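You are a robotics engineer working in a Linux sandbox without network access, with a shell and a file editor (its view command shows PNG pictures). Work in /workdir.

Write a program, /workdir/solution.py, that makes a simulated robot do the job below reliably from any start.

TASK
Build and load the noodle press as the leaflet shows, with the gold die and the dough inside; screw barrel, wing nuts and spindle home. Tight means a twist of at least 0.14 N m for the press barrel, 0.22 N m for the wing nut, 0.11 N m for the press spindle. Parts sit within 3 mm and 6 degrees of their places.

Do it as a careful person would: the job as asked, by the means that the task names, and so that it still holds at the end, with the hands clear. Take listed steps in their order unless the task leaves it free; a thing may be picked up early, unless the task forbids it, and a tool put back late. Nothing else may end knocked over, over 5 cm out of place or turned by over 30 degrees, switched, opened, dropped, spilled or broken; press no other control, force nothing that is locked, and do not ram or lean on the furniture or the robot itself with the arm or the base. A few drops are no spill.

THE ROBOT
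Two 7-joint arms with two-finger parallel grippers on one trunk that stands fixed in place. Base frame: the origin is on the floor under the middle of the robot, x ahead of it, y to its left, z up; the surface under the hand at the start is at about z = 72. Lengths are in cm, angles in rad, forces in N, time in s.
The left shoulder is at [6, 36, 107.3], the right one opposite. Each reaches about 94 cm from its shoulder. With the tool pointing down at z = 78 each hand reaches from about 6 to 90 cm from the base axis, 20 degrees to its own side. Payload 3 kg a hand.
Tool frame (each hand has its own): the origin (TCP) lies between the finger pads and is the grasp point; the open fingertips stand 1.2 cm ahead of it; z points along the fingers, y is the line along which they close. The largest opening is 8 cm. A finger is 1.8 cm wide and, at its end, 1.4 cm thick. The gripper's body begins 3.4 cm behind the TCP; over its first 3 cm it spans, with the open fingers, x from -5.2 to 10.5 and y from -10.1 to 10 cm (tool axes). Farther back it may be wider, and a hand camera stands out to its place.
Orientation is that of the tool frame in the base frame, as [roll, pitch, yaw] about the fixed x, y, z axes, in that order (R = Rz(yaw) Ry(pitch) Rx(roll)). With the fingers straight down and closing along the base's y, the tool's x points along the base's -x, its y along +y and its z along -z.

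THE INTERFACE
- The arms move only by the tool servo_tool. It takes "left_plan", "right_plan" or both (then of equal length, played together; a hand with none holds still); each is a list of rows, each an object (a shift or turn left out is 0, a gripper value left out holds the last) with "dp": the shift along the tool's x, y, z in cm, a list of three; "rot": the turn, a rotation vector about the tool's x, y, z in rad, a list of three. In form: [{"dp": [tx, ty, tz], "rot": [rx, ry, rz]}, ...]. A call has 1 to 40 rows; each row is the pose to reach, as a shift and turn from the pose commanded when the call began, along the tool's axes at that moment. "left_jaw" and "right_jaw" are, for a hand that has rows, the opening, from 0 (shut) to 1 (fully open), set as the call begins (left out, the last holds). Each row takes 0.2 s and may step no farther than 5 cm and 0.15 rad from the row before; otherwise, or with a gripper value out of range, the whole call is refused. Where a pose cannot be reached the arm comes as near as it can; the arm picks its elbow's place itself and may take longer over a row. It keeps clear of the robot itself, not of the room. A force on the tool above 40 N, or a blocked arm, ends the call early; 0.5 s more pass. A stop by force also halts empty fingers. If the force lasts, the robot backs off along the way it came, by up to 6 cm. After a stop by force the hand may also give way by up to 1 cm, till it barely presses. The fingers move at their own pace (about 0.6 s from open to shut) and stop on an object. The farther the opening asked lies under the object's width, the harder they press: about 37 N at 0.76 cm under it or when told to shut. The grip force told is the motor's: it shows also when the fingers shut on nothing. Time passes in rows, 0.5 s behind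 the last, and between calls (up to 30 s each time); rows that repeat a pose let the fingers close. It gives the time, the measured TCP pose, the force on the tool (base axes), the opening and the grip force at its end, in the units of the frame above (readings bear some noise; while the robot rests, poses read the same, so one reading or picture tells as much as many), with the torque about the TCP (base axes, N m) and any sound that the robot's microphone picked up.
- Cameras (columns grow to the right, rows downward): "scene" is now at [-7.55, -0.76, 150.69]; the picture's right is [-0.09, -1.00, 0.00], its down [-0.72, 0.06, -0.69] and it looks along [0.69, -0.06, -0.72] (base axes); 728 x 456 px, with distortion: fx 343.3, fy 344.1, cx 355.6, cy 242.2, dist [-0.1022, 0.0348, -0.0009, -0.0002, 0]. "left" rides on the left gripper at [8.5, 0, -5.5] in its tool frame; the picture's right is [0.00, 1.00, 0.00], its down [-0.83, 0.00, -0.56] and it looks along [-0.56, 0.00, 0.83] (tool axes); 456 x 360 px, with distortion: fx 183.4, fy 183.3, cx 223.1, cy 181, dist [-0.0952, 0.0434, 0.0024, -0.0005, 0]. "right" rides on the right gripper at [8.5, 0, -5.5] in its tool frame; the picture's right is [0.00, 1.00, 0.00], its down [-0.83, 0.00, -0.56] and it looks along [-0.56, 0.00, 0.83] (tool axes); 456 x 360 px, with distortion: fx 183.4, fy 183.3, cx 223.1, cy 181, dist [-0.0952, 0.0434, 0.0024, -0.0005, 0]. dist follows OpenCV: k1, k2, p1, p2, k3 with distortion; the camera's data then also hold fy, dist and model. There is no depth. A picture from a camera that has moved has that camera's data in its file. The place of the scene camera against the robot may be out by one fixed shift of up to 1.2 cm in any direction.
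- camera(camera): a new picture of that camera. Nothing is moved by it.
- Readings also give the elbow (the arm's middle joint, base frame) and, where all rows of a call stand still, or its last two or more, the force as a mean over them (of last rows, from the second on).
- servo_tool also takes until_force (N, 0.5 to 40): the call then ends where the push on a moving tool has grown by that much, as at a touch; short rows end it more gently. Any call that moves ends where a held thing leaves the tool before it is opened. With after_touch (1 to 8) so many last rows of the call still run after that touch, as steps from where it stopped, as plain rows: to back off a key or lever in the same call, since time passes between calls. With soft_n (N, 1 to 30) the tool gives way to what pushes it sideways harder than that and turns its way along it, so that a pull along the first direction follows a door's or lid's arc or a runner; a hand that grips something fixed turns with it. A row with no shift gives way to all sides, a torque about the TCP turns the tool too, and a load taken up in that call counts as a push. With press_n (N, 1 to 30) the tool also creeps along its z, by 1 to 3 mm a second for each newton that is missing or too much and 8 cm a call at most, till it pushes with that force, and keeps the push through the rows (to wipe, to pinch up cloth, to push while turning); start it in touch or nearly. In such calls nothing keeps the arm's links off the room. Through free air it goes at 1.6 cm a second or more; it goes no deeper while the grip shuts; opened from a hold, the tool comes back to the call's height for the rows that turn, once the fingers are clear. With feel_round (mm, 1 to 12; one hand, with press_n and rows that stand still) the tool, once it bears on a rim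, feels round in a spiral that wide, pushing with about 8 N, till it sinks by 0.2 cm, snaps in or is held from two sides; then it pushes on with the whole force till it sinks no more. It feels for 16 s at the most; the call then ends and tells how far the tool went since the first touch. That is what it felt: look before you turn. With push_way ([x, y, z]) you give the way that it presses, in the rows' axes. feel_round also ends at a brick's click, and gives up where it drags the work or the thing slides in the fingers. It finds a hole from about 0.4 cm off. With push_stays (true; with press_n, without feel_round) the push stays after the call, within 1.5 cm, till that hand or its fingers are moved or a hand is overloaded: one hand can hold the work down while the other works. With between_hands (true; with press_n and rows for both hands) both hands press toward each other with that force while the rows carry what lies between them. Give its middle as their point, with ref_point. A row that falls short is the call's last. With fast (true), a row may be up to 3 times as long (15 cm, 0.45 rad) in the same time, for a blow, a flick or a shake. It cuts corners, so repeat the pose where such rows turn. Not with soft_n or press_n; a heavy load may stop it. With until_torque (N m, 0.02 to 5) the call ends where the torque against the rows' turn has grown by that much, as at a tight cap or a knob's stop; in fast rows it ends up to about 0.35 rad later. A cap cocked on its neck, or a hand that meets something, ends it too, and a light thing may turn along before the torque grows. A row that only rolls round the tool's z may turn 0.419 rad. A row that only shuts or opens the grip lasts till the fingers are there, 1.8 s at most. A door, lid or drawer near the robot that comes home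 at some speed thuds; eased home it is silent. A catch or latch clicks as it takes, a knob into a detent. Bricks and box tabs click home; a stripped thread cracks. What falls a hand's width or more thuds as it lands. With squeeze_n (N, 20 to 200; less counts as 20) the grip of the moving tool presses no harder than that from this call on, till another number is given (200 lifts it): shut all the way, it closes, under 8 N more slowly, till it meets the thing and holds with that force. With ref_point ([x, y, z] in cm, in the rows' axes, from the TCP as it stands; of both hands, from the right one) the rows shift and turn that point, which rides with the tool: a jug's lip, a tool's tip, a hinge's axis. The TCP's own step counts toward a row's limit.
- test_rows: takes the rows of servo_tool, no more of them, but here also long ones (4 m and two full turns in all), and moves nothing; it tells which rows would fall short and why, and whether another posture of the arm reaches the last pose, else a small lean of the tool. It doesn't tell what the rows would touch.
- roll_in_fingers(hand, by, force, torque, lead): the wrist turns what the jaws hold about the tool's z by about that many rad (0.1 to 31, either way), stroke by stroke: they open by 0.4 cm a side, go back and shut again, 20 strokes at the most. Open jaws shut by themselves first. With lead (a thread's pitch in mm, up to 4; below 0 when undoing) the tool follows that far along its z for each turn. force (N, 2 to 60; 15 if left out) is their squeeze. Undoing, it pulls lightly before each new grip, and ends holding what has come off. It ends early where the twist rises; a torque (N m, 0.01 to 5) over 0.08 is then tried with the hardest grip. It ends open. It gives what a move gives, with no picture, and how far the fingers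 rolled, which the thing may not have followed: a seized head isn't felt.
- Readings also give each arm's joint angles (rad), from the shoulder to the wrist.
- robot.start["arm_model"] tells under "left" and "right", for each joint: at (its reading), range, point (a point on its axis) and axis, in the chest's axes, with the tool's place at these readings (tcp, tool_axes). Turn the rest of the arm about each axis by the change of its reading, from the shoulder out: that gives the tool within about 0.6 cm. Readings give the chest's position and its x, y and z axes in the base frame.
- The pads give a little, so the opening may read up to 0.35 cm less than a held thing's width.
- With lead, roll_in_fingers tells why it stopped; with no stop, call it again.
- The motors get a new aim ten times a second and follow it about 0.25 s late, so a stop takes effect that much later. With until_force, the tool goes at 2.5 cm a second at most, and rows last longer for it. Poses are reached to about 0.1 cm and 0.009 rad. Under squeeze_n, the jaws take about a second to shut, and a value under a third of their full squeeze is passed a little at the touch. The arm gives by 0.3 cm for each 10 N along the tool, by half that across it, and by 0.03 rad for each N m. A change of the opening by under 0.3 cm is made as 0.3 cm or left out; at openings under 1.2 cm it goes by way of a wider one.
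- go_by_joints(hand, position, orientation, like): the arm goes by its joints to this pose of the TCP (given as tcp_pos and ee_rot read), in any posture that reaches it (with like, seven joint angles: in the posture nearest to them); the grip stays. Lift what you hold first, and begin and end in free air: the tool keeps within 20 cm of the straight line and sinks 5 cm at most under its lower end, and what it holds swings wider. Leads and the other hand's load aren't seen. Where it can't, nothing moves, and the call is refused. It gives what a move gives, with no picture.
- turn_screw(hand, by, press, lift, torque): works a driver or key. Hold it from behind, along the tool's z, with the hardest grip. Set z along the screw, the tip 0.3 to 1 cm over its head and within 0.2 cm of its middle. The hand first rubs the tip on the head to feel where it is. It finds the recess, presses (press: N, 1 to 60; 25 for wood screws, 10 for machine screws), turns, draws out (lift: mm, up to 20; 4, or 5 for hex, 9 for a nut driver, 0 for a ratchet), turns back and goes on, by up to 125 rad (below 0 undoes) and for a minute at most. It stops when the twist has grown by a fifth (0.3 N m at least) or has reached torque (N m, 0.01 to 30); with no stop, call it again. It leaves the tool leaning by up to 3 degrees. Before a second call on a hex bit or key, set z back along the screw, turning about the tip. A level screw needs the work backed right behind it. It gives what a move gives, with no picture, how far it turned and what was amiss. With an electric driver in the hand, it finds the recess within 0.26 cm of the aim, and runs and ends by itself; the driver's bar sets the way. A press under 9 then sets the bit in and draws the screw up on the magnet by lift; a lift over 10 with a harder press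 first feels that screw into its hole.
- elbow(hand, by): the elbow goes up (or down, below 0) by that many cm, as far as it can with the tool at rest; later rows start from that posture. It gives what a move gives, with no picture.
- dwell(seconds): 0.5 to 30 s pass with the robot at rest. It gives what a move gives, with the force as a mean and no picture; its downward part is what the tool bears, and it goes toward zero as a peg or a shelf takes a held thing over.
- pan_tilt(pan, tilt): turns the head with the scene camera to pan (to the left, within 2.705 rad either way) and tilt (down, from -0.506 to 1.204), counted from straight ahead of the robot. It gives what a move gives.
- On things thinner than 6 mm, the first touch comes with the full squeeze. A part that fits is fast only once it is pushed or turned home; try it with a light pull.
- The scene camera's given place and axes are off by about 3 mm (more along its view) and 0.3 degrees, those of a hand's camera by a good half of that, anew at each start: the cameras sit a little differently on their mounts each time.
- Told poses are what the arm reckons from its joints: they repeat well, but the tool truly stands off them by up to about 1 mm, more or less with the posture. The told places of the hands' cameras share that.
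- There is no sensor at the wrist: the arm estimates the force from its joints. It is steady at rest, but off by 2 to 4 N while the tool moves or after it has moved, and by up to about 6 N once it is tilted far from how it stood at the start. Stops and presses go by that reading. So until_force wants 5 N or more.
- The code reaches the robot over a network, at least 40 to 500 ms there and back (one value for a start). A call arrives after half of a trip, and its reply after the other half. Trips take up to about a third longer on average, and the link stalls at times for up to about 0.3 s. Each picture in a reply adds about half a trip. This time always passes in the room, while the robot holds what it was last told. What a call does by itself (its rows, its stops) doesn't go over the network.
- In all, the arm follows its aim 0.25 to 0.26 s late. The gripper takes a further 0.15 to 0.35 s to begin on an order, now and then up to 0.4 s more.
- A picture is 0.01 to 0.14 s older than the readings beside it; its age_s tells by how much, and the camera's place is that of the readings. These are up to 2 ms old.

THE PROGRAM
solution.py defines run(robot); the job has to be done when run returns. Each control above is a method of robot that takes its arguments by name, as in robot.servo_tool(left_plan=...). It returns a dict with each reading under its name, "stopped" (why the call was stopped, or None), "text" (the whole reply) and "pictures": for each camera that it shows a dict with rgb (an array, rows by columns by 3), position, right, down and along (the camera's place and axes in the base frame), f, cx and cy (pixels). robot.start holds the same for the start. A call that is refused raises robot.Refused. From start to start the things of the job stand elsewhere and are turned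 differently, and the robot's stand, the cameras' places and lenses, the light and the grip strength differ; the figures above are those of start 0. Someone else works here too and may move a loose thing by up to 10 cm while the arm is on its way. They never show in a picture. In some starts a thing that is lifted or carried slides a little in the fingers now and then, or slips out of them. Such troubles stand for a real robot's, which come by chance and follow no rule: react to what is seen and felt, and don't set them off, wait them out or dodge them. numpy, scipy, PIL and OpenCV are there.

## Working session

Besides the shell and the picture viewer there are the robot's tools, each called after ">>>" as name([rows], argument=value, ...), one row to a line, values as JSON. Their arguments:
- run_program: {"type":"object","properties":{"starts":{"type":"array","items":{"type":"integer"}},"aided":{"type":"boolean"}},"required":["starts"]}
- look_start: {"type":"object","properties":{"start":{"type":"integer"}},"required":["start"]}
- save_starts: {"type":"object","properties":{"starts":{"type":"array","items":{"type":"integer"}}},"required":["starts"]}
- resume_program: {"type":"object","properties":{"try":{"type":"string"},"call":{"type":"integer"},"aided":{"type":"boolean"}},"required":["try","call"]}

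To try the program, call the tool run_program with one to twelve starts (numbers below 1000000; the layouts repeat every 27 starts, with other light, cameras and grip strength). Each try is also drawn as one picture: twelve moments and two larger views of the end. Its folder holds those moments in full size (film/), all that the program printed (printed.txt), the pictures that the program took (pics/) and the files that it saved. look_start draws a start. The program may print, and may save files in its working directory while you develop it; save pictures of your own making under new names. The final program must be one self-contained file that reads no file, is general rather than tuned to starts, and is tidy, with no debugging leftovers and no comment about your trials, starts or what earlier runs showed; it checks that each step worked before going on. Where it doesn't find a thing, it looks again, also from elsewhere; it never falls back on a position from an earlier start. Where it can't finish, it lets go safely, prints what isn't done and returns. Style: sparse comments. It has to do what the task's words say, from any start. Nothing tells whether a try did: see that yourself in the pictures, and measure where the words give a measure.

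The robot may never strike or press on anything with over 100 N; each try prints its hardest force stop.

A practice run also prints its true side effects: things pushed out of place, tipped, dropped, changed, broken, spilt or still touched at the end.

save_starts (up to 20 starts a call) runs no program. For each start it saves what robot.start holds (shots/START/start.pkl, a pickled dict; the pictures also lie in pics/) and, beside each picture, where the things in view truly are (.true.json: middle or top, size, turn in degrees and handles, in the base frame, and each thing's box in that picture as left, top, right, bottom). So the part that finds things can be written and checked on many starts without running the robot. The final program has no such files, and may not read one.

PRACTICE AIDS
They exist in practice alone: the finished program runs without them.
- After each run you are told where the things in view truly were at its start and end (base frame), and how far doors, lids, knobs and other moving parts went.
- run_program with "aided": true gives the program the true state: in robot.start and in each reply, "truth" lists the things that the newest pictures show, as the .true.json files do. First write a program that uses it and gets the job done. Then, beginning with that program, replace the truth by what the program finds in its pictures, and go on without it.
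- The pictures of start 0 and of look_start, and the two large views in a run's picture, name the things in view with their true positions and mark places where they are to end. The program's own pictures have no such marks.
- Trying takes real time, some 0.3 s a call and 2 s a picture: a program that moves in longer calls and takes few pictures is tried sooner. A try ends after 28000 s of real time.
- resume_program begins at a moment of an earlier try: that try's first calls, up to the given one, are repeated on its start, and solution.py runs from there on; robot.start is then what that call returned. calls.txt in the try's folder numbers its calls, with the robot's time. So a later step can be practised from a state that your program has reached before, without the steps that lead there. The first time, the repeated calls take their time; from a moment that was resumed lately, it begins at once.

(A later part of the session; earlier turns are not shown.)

```bash
cd /workdir; cat src/75_handling.py src/80_steps.py
```

```text
# ---------------------------------------------------------------- taking and putting down

LIGHT_GRIP, FIRM_GRIP, FULL_GRIP = 20, 28, 200
AWKWARD = 16
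# Heights above the seat: where the part first meets it, under which the part counts as in, and how deep it is led.
# feel: how wide to feel round where it catches, in mm
Descent = namedtuple('Descent', 'rim entered deepest feel')


def adapted(move, before, part):
    """The move for the part as it really lies, or None if it has to be planned again."""
    axis = 2 if part.kind in ROUND else slice(0, 3)
    choices = before @ spin(np.array([0, np.pi]))
    before = min(choices, key=lambda T: np.abs(T[:3, axis] - part.T[:3, axis]).max())
    if move.grasp.cost > 9 or np.abs(before[:3, axis] - part.T[:3, axis]).max() > 0.06 or norm(before[:3, 3] - part.p) > 0.5:
        return None
    change = rotvec(part.T @ inv(before)) * Z if part.kind not in ROUND else swing(before[:3, 2], part.T[:3, 2]) * Z
    return move._replace(grasp=move.grasp._replace(T=pose(part.p, turn(change)) @ pose(-before[:3, 3]) @ move.grasp.T))


def take(cell, part, plan, depth=0):
    """Plans a move, checks it from near by and lifts the part. Returns the move, or None if nothing was lifted."""
    move = plan(cell.obstacles(part))
    if clear_way(cell, part, plan, move, depth):
        return None
    for attempt in range(4):
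        before, seen_from = part.T, move.grasp
        if not cell.inspect(part, seen_from):
            return None
        move = adapted(move, before, part) or plan(cell.obstacles(part))
        if move is None:
            return None
        if attempt or move.grasp.hand == seen_from.hand:
            note('move', part.kind, move.cost, part, move.grasp.hand, move.grasp.hold, move.place is not None and move.place[:3, 3])
            grip(cell, part, move.grasp)
            return move


def grip(cell, part, grasp):
    hand = cell.hands[grasp.hand]
    hand.go(shifted(grasp.T, 5 * Z), grasp.opening)
    on_floor = tip_room(grasp.T, (grasp.opening, grasp.hold.width), cell.obstacles()) < 0.15
    for force in (6, 8, 10):
        hand.touch_down(shifted(grasp.T, -0.25 * on_floor * Z), force, 0.45)
        if hand.p[2] < grasp.T[2, 3] + 0.4:
            break
    else:
        raise Trouble(f'the fingers did not get down beside the {part.kind}')
    if part.kind == 'dough':
        hand.set_jaw(grasp.hold.width + 0.55, squeeze_n=LIGHT_GRIP)
        hand.set_jaw(grasp.hold.width)
    else:
        hand.set_jaw(0, squeeze_n=LIGHT_GRIP if part.kind == 'cup' else FULL_GRIP)
    note('grip', part.kind, hand.opening, None, hand.reading('grasp_force'), hand.p - grasp.T[:3, 3])
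    if abs(hand.opening - grasp.hold.width) > 0.6:
        hand.set_jaw(max(grasp.opening, hand.opening + 0.5))
        raise Trouble(f'the fingers did not close on the {part.kind} as planned')
    in_hand = inv(hand.T) @ grasp.T @ grasp.in_hand
    in_hand[1, 3] = grasp.in_hand[1, 3]
    hand.load, hand.grasp = Thing(part.kind, in_hand), grasp
    cell.loose.remove(part)
    hand.line(shifted(hand.T, 4.5 * Z), 1.5)
    hand.check_hold()
    if part.kind == 'dough' and not still_holds(cell, hand):
        raise Trouble('the dough slipped out of the fingers')


def still_holds(cell, hand):
    return hand.feels_load() and (hand.load.kind != 'dough' or cell.follow_load(hand, hand.look()) > LEAST_SCORE['dough'])


def release(hand, opening):
    """Lets go, withdraws upward and returns the part as it was left."""
    part = hand.held
    hand.set_jaw(opening)
    hand.load = None
    hand.rise(5)
    return part


def put_down(cell, hand, place):
    kind, resting = hand.load.kind, place @ hand.grasp.in_hand
    if kind == 'spindle' and resting[2, 2] > 0.9:
        return stand_in_block(cell, hand, resting)
    place = shifted(place, max(0, resting[2, 3] - (place @ hand.load.T)[2, 3]) * Z * (kind == 'dough'))
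    hand.go(shifted(place, 2 * Z))
    for force in (5.5, 7.5):
        hand.touch_down(shifted(place, (0 if kind == 'dough' else -0.3) * Z), force, 0.3)
        if hand.p[2] < place[2, 3] + 0.3:
            break
    part = laid_flat(release(hand, hand.grasp.opening), cell.obstacles())
    part.T[2, 3] -= footing(part, cell.obstacles())[0] * (kind in BARS)
    cell.loose.append(part)
    return part


def upright_at(T, p):
    return pose(p, turn(swing(T[:3, 2], Z)) @ T[:3, :3])


def stand_in_block(cell, hand, resting):
    block = cell.known('block')
    for _ in range(3):
        hand.go(shifted(upright_at(resting, block.p + 3.3 * Z) @ inv(hand.load.T), 4.6 * Z))
        view = hand.look()
        cell.follow_load(hand, view)
        result = fit(block, [view], [*cell.obstacles(block), hand.held], [0.2, 0.2, 0.06, 0, 0, 0.01])
        note('block', 'block', result.share, result.thing, result.sight)
        block.T[:2, 3] = result.thing.p[:2]
        seat = upright_at(resting, block.p + 3.3 * Z)
        if lower(hand, seat, Descent(2.6, 1.6, 0.0, 7)):
            release(hand, hand.grasp.opening)
            cell.loose.append(Thing('spindle', seat))
            return cell.loose[-1]
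    raise Trouble('the spindle did not go into its block')


def lower(hand, seat, descent):
    """Lowers the held part into its seat, feeling round where it catches. True if it went in."""
    goal = seat @ inv(hand.load.T)
    hand.settle(shifted(goal, (descent.rim + 0.4) * Z))
    for attempt in range(4):
        hand.touch_down(shifted(goal, descent.deepest * Z), 6 + attempt, 0.2 if hand.p[2] - goal[2, 3] < 4 else 0.4)
        hand.check_hold()
        note('lower', hand.load.kind, hand.p[2] - goal[2, 3], hand.held, hand.reading('contact_force'))
        if hand.p[2] - goal[2, 3] < descent.entered:
            return True
        if descent.feel:
            found = hand.feel_round(descent.feel)
            hand.check_hold()
            note('felt', hand.load.kind, hand.p[2] - goal[2, 3], hand.held, hand.p - goal[:3, 3], hand.reading('contact_force'))
            if not found and attempt:
                break
            if found and hand.p[2] - goal[2, 3] < descent.entered + 0.25:
                return True
            goal[:2, 3] = hand.p[:2] if found else goal[:2, 3]
    return False


def bring(cell, kind, stud):
    """Gets a part into a hand, held so that it can be seated."""
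    part, moves = None, 0
    for _ in range(9):
        targets = seats(kind, cell.stand, stud)
        if part not in cell.loose:
            part = nearest_loose(cell, kind, targets[0, :3, 3])
        hands = seating_hands(kind, targets, cell.obstacles(part))
        move = take(cell, part, lambda world: plan_step(part, world, hands, targets, leeway=10 * moves))
        if move and move.place is None:
            return cell.hands[move.grasp.hand]
        if move:
            part, moves = put_down(cell, cell.hands[move.grasp.hand], move.place), moves + 1
    raise Trouble(f'the {kind} could not be taken the right way')


def nearest_loose(cell, kind, point):
    if not any(t.kind == kind for t in cell.loose):
        cell.mirages = []
        cell.survey()
    if not any(t.kind == kind for t in cell.loose):
        raise Trouble(f'the {kind} was not found')
    return min((t for t in cell.loose if t.kind == kind), key=lambda t: norm(t.p - point))


def ease(part, world):
    """The cost of the best grasp there is."""
    return min([g.cost for g in any_grasps(part, world)[:1]] + [99])


def move_aside(cell, part, keep_free=(), depth=0):
    """Puts the part down where it is easy to take once the press is built."""
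    future = [*finished_press(cell.stand), *keep_free]
    hands = seating_hands(part.kind, seats(part.kind, cell.stand, np.sign((inv(cell.stand.T) @ part.T)[0, 3]) * POST
                                           * (part.kind == 'nut')), cell.fixed + [cell.stand])
    for _ in range(5):
        move = take(cell, part, lambda world: plan_step(part, world, hands, None, future), depth)
        if move:
            put_down(cell, cell.hands[move.grasp.hand], move.place)
        if move or part not in cell.loose:
            return
    raise Trouble(f'the {part.kind} could not be moved aside')


def lies_on(upper, part):
    hull = carry(part.T, part.shape.hull)
    above = np.c_[hull[hull[:, 2] > part.p[2]] + 0.7 * Z, np.zeros((hull[:, 2] > part.p[2]).sum())]
    return upper.p[2] > part.p[2] and clearance(above[None], [upper])[0] < 0


def clear_way(cell, part, plan, move, depth):
    """Moves what hinders the plan for the part: another part, or the stand while it is bare. True if it did so."""
    others = [t for t in cell.loose if t is not part and t.kind != 'ribbon die'] if depth < 2 else []
    keep_free = [Thing('elbow room', pose(part.p))]
    for other in others:
        if lies_on(other, part):
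            move_aside(cell, other, keep_free, depth + 1)
            return True
    if move and move.grasp.cost < AWKWARD + 6 * (part.kind == 'nut'):
        return False
    if not cell.built and depth < 2 and ease(part, [*cell.fixed, cell.stand]) >= AWKWARD and make_room(cell, part, depth):
        return True
    near = [t for t in others if not move or norm(t.p - part.p) < t.shape.radius + part.shape.radius + 8]
    plans = [(plan(cell.obstacles(part, other)), other) for other in near]
    freed, other = min((p for p in plans if p[0]), key=lambda p: p[0].cost + 5 * (p[1].kind in BARS), default=(None, None))
    if freed and (not move or freed.grasp.cost < move.grasp.cost - 8):
        if freed.place is not None:
            resting = freed.place @ freed.grasp.in_hand
            keep_free += [Thing(part.kind, resting), Thing('elbow room', pose(resting[:3, 3]))]
        move_aside(cell, other, keep_free, depth + 1)
        return True
    if not move:
        raise Trouble(f'there is no way to take the {part.kind}')
    return False


def make_room(cell, part=None, depth=0):
    """Slides the stand to a better place, or first moves a part that is in its way. True if it did either."""
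    world = cell.obstacles()
    move = plan_shift(cell.stand, cell.home, world, part)
    beside = [t for t in cell.loose if t is not part and t.kind != 'ribbon die'
              and clearance(np.r_[t.p, t.shape.radius][None], [cell.stand]) < 3]
    for other in beside if depth < 2 and (move is None or move.cost > AWKWARD) else ():
        freed = plan_shift(cell.stand, cell.home, [t for t in world if t is not other], part)
        if freed and freed.cost < (move.cost - 6 if move else np.inf):
            move_aside(cell, other, [Thing('stand', freed.place @ freed.grasp.in_hand)], depth + 1)
            return True
    if move:
        shift_stand(cell, move)
    return move is not None


def shift_stand(cell, move):
    hand = cell.hands[move.grasp.hand]
    hand.go(shifted(move.grasp.T, 6 * Z), move.grasp.opening)
    cell.follow_stand([hand.look()], cell.obstacles())
    start = cell.stand.T @ inv(move.grasp.in_hand)
    hand.settle(shifted(start, 5 * Z), 0.1)
    for force in (8, 10):
        hand.touch_down(start, force, 0.45)
        if hand.p[2] < start[2, 3] + 0.5:
            break
    else:
        raise Trouble('the fingers did not get down beside the post')
    hand.set_jaw(0, squeeze_n=FULL_GRIP)
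    hand.line(shifted(start, 1.2 * Z), 0.4)
    hand.line(shifted(move.place, 1.2 * Z), 0.5)
    hand.line(shifted(hand.T, (start[2, 3] - hand.p[2]) * Z), 0.3)
    note('shift', 'stand', hand.opening, None, hand.reading('contact_force'), hand.p - move.place[:3, 3], move.place[:3, 3] - start[:3, 3])
    cell.stand.T = move.place @ move.grasp.in_hand
    hand.set_jaw(move.grasp.opening + 1)
    hand.rise(6)
    cell.follow_stand(cell.look_at(cell.stand.p + 6 * Z, 2, [hand.name]), cell.obstacles(), 1.5)


def prepare(cell):
    """Fetches the parts that the built press would shut in, and brings the stand into reach of the hands."""
    if not cell.stand:
        cell.survey()
    for _ in range(12):
        bare = [*cell.fixed, cell.stand]
        shut_in = next((t for t in cell.loose if t.kind != 'ribbon die'
                        and clearance(np.r_[t.p, t.shape.radius + 10][None], [cell.stand]) < 3
                        and ease(t, bare + finished_press(cell.stand) * (t.kind not in ('cup', 'bridge')))
                        > max(AWKWARD - 4, ease(t, cell.fixed) + 6)), None)
        if shut_in:
            move_aside(cell, shut_in)
        elif stand_strain(cell.stand) < 3 and norm(cell.stand.p - cell.home) < STAND_LEEWAY + 0.3 or not make_room(cell):
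            return


# ---------------------------------------------------------------- the steps of the leaflet

DESCENTS = {
    'cup': Descent(0.4, 0.6, -0.3, 0), 'bridge': Descent(11.7, 0.6, -0.3, 3), 'die': Descent(0.6, 0.35, 0.1, 3),
    'barrel': Descent(1.1, 0.9, 0.2, 0), 'dough': Descent(4.8, 4.2, 3.8, 0), 'piston': Descent(1.6, 0.9, 0.25, 0),
    'yoke': Descent(2.7, 0.5, -0.3, 3), 'nut': Descent(1.5, 1.1, 0.4, 5), 'spindle': Descent(1.5, 1.1, 0.0, 4)}


def sweep(hand, p, opening, world):
    """The widest range of yaws in which the hand can turn about the vertical through p, from its anticlockwise end."""
    side = SIDES[hand.name]
    yaws = np.sort(np.arctan2(p[1] + 36 * side, p[0] - 6) - side * np.linspace(*ROLL_RANGE, 108))[::-1]
    cost = strain(hand.name, tool(p, yaws), opening, world)
    runs = [list(run) for free, run in itertools.groupby(range(len(yaws)), lambda i: cost[i] < cost.min() + 14) if free]
    if not runs:
        raise Trouble('the hand cannot turn over the press')
    longest = max(runs, key=len)
    return yaws[longest[0]], yaws[longest[-1]]


def choose_seat(cell, hand, stud):
    kind = hand.load.kind
    targets = seats(kind, cell.stand, stud)
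    T = targets @ inv(hand.load.T)
    cost = seat_strain(hand.name, hand.load.T, hand.grasp.hold.width, targets, cell.obstacles())
    roll = posture(hand.name, T)[1]
    if kind in ('nut', 'spindle'):
        cost += 3 * SIDES[hand.name] * roll
    else:
        cost += 0.5 * np.abs(roll - hand.roll)
    if not np.isfinite(cost.min()):
        raise Trouble(f'the {kind} cannot be brought to its place')
    return cost.argmin()


def seat(cell, hand, stud):
    """Carries the held part over its place, measures both there and lowers it. Returns the pose of the seat."""
    kind, choice = hand.load.kind, choose_seat(cell, hand, stud)
    descent = DESCENTS[kind]

    def goal():
        return seats(kind, cell.stand, stud)[choice] @ inv(hand.load.T)

    for attempt in range(4):
        expected = goal()
        hand.go(shifted(expected, (descent.rim + 2) * Z))
        view = hand.look()
        if cell.follow_load(hand, view) < LEAST_SCORE[kind] / 2:
            raise Trouble(f'the {kind} is not in the fingers as it was taken')
        cell.follow_stand([view], [*cell.obstacles(), hand.held])
        if (attempt or norm((goal() - expected)[:3, 3]) < 0.35) and lower(hand, goal() @ hand.load.T, descent):
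            return goal() @ hand.load.T
    raise Trouble(f'the {kind} did not go into its place')


def twirl(hand, angle, pace, jaw=None, at=None, **options):
    """Turns the hand clockwise about its own axis, once the fingers have moved and it stands at the point."""
    waits = 2 * (jaw is not None or at is not None)
    angles = np.r_[np.zeros(waits), np.linspace(0, angle, int(np.ceil(abs(angle) / pace)) + 1)[1:]]
    shift = np.zeros(3) if at is None else carry(inv(hand.T), at[None])[0]
    return hand.send([shift] * len(angles), np.outer(angles, Z), jaw, **options) if len(angles) else None


def wind_back(hand, point, yaw, opening):
    twirl(hand, hand.yaw - yaw, 0.4, opening, point)
    hand.settle(tool(point, yaw), 0.13)


def resists(hand, twist, squeeze):
    """Grips and turns on in small steps; true once the part stands against this twist."""
    hand.set_jaw(0, squeeze_n=squeeze)
    for _ in range(6):
        twirl(hand, 0.03, 0.1)
        note('more', 'screw', hand.twist, None, hand.opening, hand.reading('grasp_force'))
        if hand.twist > twist:
            return True
    return False


def screw_barrel(cell, hand, barrel):
    centre = barrel.p + 2.9 * Z
    first, last = sweep(hand, centre, 5.0, cell.obstacles(barrel))
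    note('sweep', 'barrel', first, None, last)
    for stroke in range(int(34 / (first - last))):
        near_home = stroke * (first - last) > 20 or stroke * (first - last) > 12 and hand.twist > 0.1
        wind_back(hand, centre, first, 5.0)
        if near_home and resists(hand, 0.3, FIRM_GRIP):
            return True
        twirl(hand, hand.yaw - last, 0.3, 0, squeeze_n=FIRM_GRIP)
        note('stroke', 'barrel', stroke, None, hand.twist, hand.opening, hand.reading('contact_force'))
    return False


def screw_nut(cell, hand, nut):
    """One turn by the wings' tips starts the thread; then the half-open fingers drive the wings like a fork."""
    first, last = sweep(hand, nut.p + 0.3 * Z, 4.7, cell.obstacles(nut))
    note('sweep', 'nut', first, None, last, hand.yaw)
    twirl(hand, hand.yaw - last - (first - 1.22 - last) % np.pi, 0.4, press_n=4, squeeze_n=LIGHT_GRIP)
    for stroke in range(18):
        centre = nut.p + max(0.45, 1.15 - 0.06 * stroke) * Z
        twirl(hand, hand.yaw - first, 0.4, 4.7, centre)
        stopped = twirl(hand, np.pi, 0.4, 1.9, centre, until_torque=0.8)
        note('stroke', 'nut', stroke, None, hand.twist, hand.opening, hand.reading('grasp_force'), stopped, hand.p - nut.p, hand.reading('contact_force'))
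        if stopped or hand.reading('grasp_force') > 5 or hand.twist > 0.25:
            if resists(hand, 0.35, LIGHT_GRIP):
                return True
            first = hand.yaw + np.pi + 0.35
    return False


def screw_spindle(cell, hand, spindle):
    first, last = sweep(hand, spindle.p + 2.8 * Z, 5.2, cell.obstacles(spindle))
    note('sweep', 'spindle', first, None, last, hand.yaw)
    stroke = (first - last) // (np.pi / 3) * np.pi / 3
    twirl(hand, (hand.yaw - last) // (np.pi / 3) * np.pi / 3, 0.3, press_n=4, squeeze_n=LIGHT_GRIP)
    end = hand.yaw
    top = end + (first - end) // (np.pi / 3) * np.pi / 3
    for stroke in range(16):
        wind_back(hand, np.r_[spindle.p[:2], hand.p[2]], top, 5.2)
        hand.set_jaw(0)
        stopped = twirl(hand, top - end, 0.25, press_n=3, until_torque=0.5)
        hand.look()
        note('stroke', 'spindle', stroke, spindle, hand.twist, hand.opening, hand.yaw, stopped, hand.p - spindle.p, hand.reading('contact_force'))
        if (stopped or hand.twist > 0.15 or hand.opening > 4.1) and resists(hand, 0.22, LIGHT_GRIP):
            return True
    return False


SCREWS = {'barrel': screw_barrel, 'nut': screw_nut, 'spindle': screw_spindle}
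STEPS = [('cup', 0), ('bridge', 0), ('die', 0), ('barrel', 0), ('dough', 0), ('piston', 0), ('yoke', 0),
         ('nut', POST), ('nut', -POST), ('spindle', 0)]


def sits_right(cell, part, view):
    cell.follow_stand([view], cell.obstacles())
    world = [t for t in cell.obstacles(part) if part.kind not in ('dough', 'piston') or t.kind != 'barrel']
    result = fit(part, [view], world, [0.3, 0.3, 0.2, 0.05, 0.05, 0.02])
    note('seated', part.kind, result.share, result.thing, result.thing.p - part.p, result.sight, rating(result.thing, [view], []))
    return True


def install(cell, kind, stud):
    hand = bring(cell, kind, stud)
    part = Thing(kind, seat(cell, hand, stud))
    hand.load = None
    cell.built.append(part)
    tight = kind not in SCREWS or SCREWS[kind](cell, hand, part)
    hand.set_jaw(min(hand.grasp.hold.width + 1.0, hand.grasp.hold.opening))
    hand.rise(6)
    if not (sits_right(cell, part, hand.look()) and tight):
        cell.built.remove(part)
        cell.look_for(hand, part)
        raise Trouble(f'the {kind} is not home')


def set_aside(cell, hand):
    grasp = hand.grasp
    taken = Thing(hand.load.kind, grasp.T @ grasp.in_hand)
    move = plan_move(taken, cell.obstacles(), [grasp], standing(taken))
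    put_down(cell, hand, move.place if move else grasp.T)


def recover(cell, thoroughly):
    """Leaves the hands empty and in free air, and finds out where things are now."""
    for hand in cell.hands.values():
        if hand.load and still_holds(cell, hand):
            set_aside(cell, hand)
        elif hand.load:
            part, hand.load = hand.held, None
            hand.set_jaw(hand.grasp.opening)
            hand.rise(np.clip(part.p[2] + 9 - hand.p[2], 3, 9) if part.p[2] < 85 else 2)
            cell.look_for(hand, part)
        elif not hand.parked:
            hand.rise(np.clip(98 - hand.p[2], 0, 5))
    if thoroughly:
        cell.survey()


def persist(cell, name, action):
    """Tries a step until it works; false if it will not."""
    for attempt in range(7):
        try:
            if attempt:
                recover(cell, attempt in (3, 5))
            action()
            return True
        except (Trouble, cell.robot.Refused) as trouble:
            print(f'{name}: {trouble}')
    return False


def withdraw(cell):
    for hand in cell.hands.values():
        try:
            if hand.load:
                hand.touch_down(shifted(hand.T, (TABLE + 1.5 - hand.p[2]) * Z), 8, 0.5)
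                release(hand, hand.grasp.opening)
            if not hand.parked:
                hand.park()
        except (Trouble, cell.robot.Refused) as trouble:
            print(f'the {hand.name} hand could not withdraw: {trouble}')


def run(robot):
    cell = Cell(robot)
    to_do = list(STEPS)
    if persist(cell, 'preparation', lambda: prepare(cell)) or cell.stand:
        while to_do and persist(cell, to_do[0][0], lambda: install(cell, *to_do[0])):
            to_do.pop(0)
    withdraw(cell)
    print('Not done: ' + ', '.join(kind for kind, _ in to_do) if to_do else 'The press is built and loaded.')
```

```bash
cd /workdir; cat tmp/dev.py tmp/x.py tmp/mkdev.sh tmp/resume.py tmp/dl.py; ls runs/035_start6 | head -30
```

```text
# ---- development only
import pickle, time, traceback
NAMES={'press bridge':'bridge','round-hole die':'die','ribbon die':'ribbon die','noodle cup':'cup','noodle dough roll':'dough','piston':'piston','press yoke':'yoke','press barrel':'barrel','wing nut':'nut','press spindle':'spindle','press stand':'stand','noodle press kit board':'board'}
_print=print
_LOG=open('log.txt','w')
def log(*a): _print(*a,file=_LOG,flush=True)
def print(*a): log('!!',*a); _print(*a)
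DEV=dict(log=[],truth=[],cell=None,calls=0)
np.set_printoptions(precision=2,suppress=True,linewidth=200)
def tl(r):
    T=r.get('truth') or []
    return T['things'] if isinstance(T,dict) else T
class Spy:
    def __init__(s,robot): s._r=robot; s.start=robot.start; s.Refused=robot.Refused
    def __getattr__(s,n):
        f=getattr(s._r,n)
        def g(**k):
            DEV['calls']+=1
            r=f(**k)
            if n=='camera': DEV['last']=r
            elif r.get('stopped') and 'as much as was asked' not in r['stopped']: log('   > stop:',r['stopped'][:200])
            elif 'out of reach' in r.get('text',''): log('   >',[x[:200] for x in r['text'].split('\n') if 'out of reach' in x])
            if 'heard' in r.get('text',''): log('   >',[x[:100] for x in r['text'].split('\n') if 'heard' in x])
            return r
        return g
_look=Hand.look
def look(s):
    v=_look(s); L=tl(DEV['last']); p=dict(v.picture); p['png']=cv2.imencode('.png',p.pop('rgb'))[1]
    for t in L:
        DEV['truth']=[o for o in DEV['truth'] if o['name']!=t['name'] or (t['name']=='wing nut' and any(o is q for q in L))]+[t]
    DEV['log'].append(dict(hand=s.name,pic=p,truth=L,T=s.T,opening=s.opening,call=DEV['calls'],notes=[],lens=s.lens.__dict__,
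        world=[(t.kind,t.T.copy()) for t in s.cell.obstacles()],load=s.load and (s.load.kind,s.load.T.copy())))
    return v
Hand.look=look
def note(tag,kind,value,thing=None,*more):
    out='%4d #%d v%d %s %s %.2f'%(DEV['cell'].reply['time'],DEV['calls'],len(DEV['log'])-1,tag,kind,value)
    if thing is not None:
        out+=' %s t%.0f'%(thing.p,np.degrees(np.arccos(np.clip(thing.T[2,2],-1,1))))
        if kind in BARS+('stand',): out+=' y%.1f'%np.degrees(heading(thing.T))
        T=[t for t in DEV['truth'] if NAMES.get(t['name'])==kind]
        if T and tag not in('lower','felt','move'):
            t=min(T,key=lambda t:norm(thing.p-t['centre'])); e=thing.p-t['centre']
            out+=' ERR %s t%d'%(e[:2] if kind=='stand' else e,t.get('tilt',-1))+(' y%d'%t.get('yaw',0) if kind in BARS+('stand','nut','spindle') else '')
        if DEV['log']: DEV['log'][-1]['notes'].append((tag,kind,thing.T.copy()))
    log(out,*[('%.2f'%m if isinstance(m,float) else 'hold%s'%((m.anchor,m.width,m.use),) if isinstance(m,Hold) else m) for m in more])
_init=Cell.__init__
def init(s,robot): _init(s,robot); DEV['cell']=s
Cell.__init__=init
_run=run
def run(robot):
    try: _run(Spy(robot))
    except Exception: print(traceback.format_exc()[-1500:])
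    pickle.dump(DEV['log'],open('log.pkl','wb'))
    _print('end at %d s'%DEV['cell'].reply['time'])
_install=install
def install(cell,kind,stud):
    pack=lambda L:[(t.kind,t.T.copy()) for t in L]
    DEV.setdefault('states',{})[DEV['calls']]=dict(step=(kind,stud),fixed=pack(cell.fixed),built=pack(cell.built),loose=pack(cell.loose),stand=cell.stand.T.copy(),home=cell.home,
        hands={n:(h.parked,dict(h.lens.__dict__)) for n,h in cell.hands.items()})
    pickle.dump(DEV['states'],open('states.pkl','wb'))
    log('== %s at call %d'%(kind,DEV['calls']))
    return _install(cell,kind,stud)
_withdraw=withdraw
def withdraw(cell):
    try:
        if len(cell.built)==10:
            h=cell.hands['right']; h.look(); log('FINAL',[(t['name'],t['centre'],t.get('tilt')) for t in DEV['truth'] if t['name'] in NAMES])
            for kind,name,dz,turn_ in (('spindle','press spindle',2.8,np.pi/2),('nut','wing nut',0.5,0)):
                part=cell.known(kind); t=min([t for t in DEV['truth'] if t['name']==name],key=lambda t:norm(part.p-t['centre']))
                yaw=wrap(np.radians(t['yaw']),np.pi/3 if kind=='spindle' else np.pi)
                p=np.r_[part.p[:2],t['centre'][2]+dz]
                if kind=='nut' and strain('right',tool(p,np.array([yaw])),4.7,cell.obstacles(part))[0]>50: continue
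                h.go(tool(p+4*Z,yaw),5.4); h.touch_down(tool(p,yaw),9); h.set_jaw(0,squeeze_n=FULL_GRIP); out=[]
                for i in range(22):
                    twirl(h,0.03,0.1); out.append('%.2f/%.2f%s'%(h.twist,h.opening,' CRACK' if 'crack' in cell.reply['text'] else ''))
                    if 'crack' in cell.reply['text']: break
                log('OVER',kind,h.reading('grasp_force'),' '.join(out)); h.set_jaw(5.4); h.rise(6); h.look()
                log([(t['name'],t['centre'],t.get('yaw')) for t in DEV['truth'] if t['name']==name])
    except Trouble as e: print('over',e)
    _withdraw(cell)
cd /workdir; cat src/[0-8]*.py tmp/dev.py $1 > solution.py; python3 -m pyflakes solution.py 2>/dev/null; python3 -c "import ast;ast.parse(open('solution.py').read())"
# usage: resume.py run_dir call [extra.py]  -> solution.py that goes on from that state
import sys,pickle,base64,subprocess
st=pickle.load(open(f'/workdir/runs/{sys.argv[1]}/states.pkl','rb'))[int(sys.argv[2])]
subprocess.run(['bash','/workdir/tmp/mkdev.sh']+sys.argv[3:])
open('/workdir/solution.py','a').write(f'''
import base64
_st=pickle.loads(base64.b64decode({base64.b64encode(pickle.dumps(st))!r}))
DEV['calls']={sys.argv[2]}
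def _resume(cell):
    un=lambda L:[Thing(*t) for t in L]
    cell.fixed,cell.built,cell.loose,cell.stand,cell.home=un(_st['fixed']),un(_st['built']),un(_st['loose']),Thing('stand',_st['stand']),_st['home']
    for n,(p,l) in _st['hands'].items(): cell.hands[n].parked=p; cell.hands[n].lens.__dict__.update(l)
    Cell.survey=_survey
_survey=Cell.survey; Cell.survey=_resume; prepare=lambda cell:None
STEPS=STEPS[STEPS.index(_st['step']):]
''')
exec(open('/workdir/tmp/data.py').read())
np.set_printoptions(precision=2,suppress=True,linewidth=200)
def dload(d):
    L=pickle.load(open(f'/workdir/runs/{d}/log.pkl','rb')); V=[]
    for e in L:
        e['pic']['rgb']=cv2.imdecode(e['pic']['png'],1); lens=Lens(); lens.__dict__.update(e['lens'])
        V.append(View(e['pic'],e['T'],e['opening'],lens)); e['W']=[Thing(*t) for t in e['world']]
    return L,V
def show(d,idx,cols=3,scale=1.0):
    L,V=dload(d); sheet([cv2.resize(V[i].picture['rgb'][::-1,::-1],None,fx=scale,fy=scale,interpolation=cv2.INTER_CUBIC) for i in idx],cols)
calls.txt
film
film.png
log.pkl
log.txt
pics
printed.txt
solution.py
states.pkl
```

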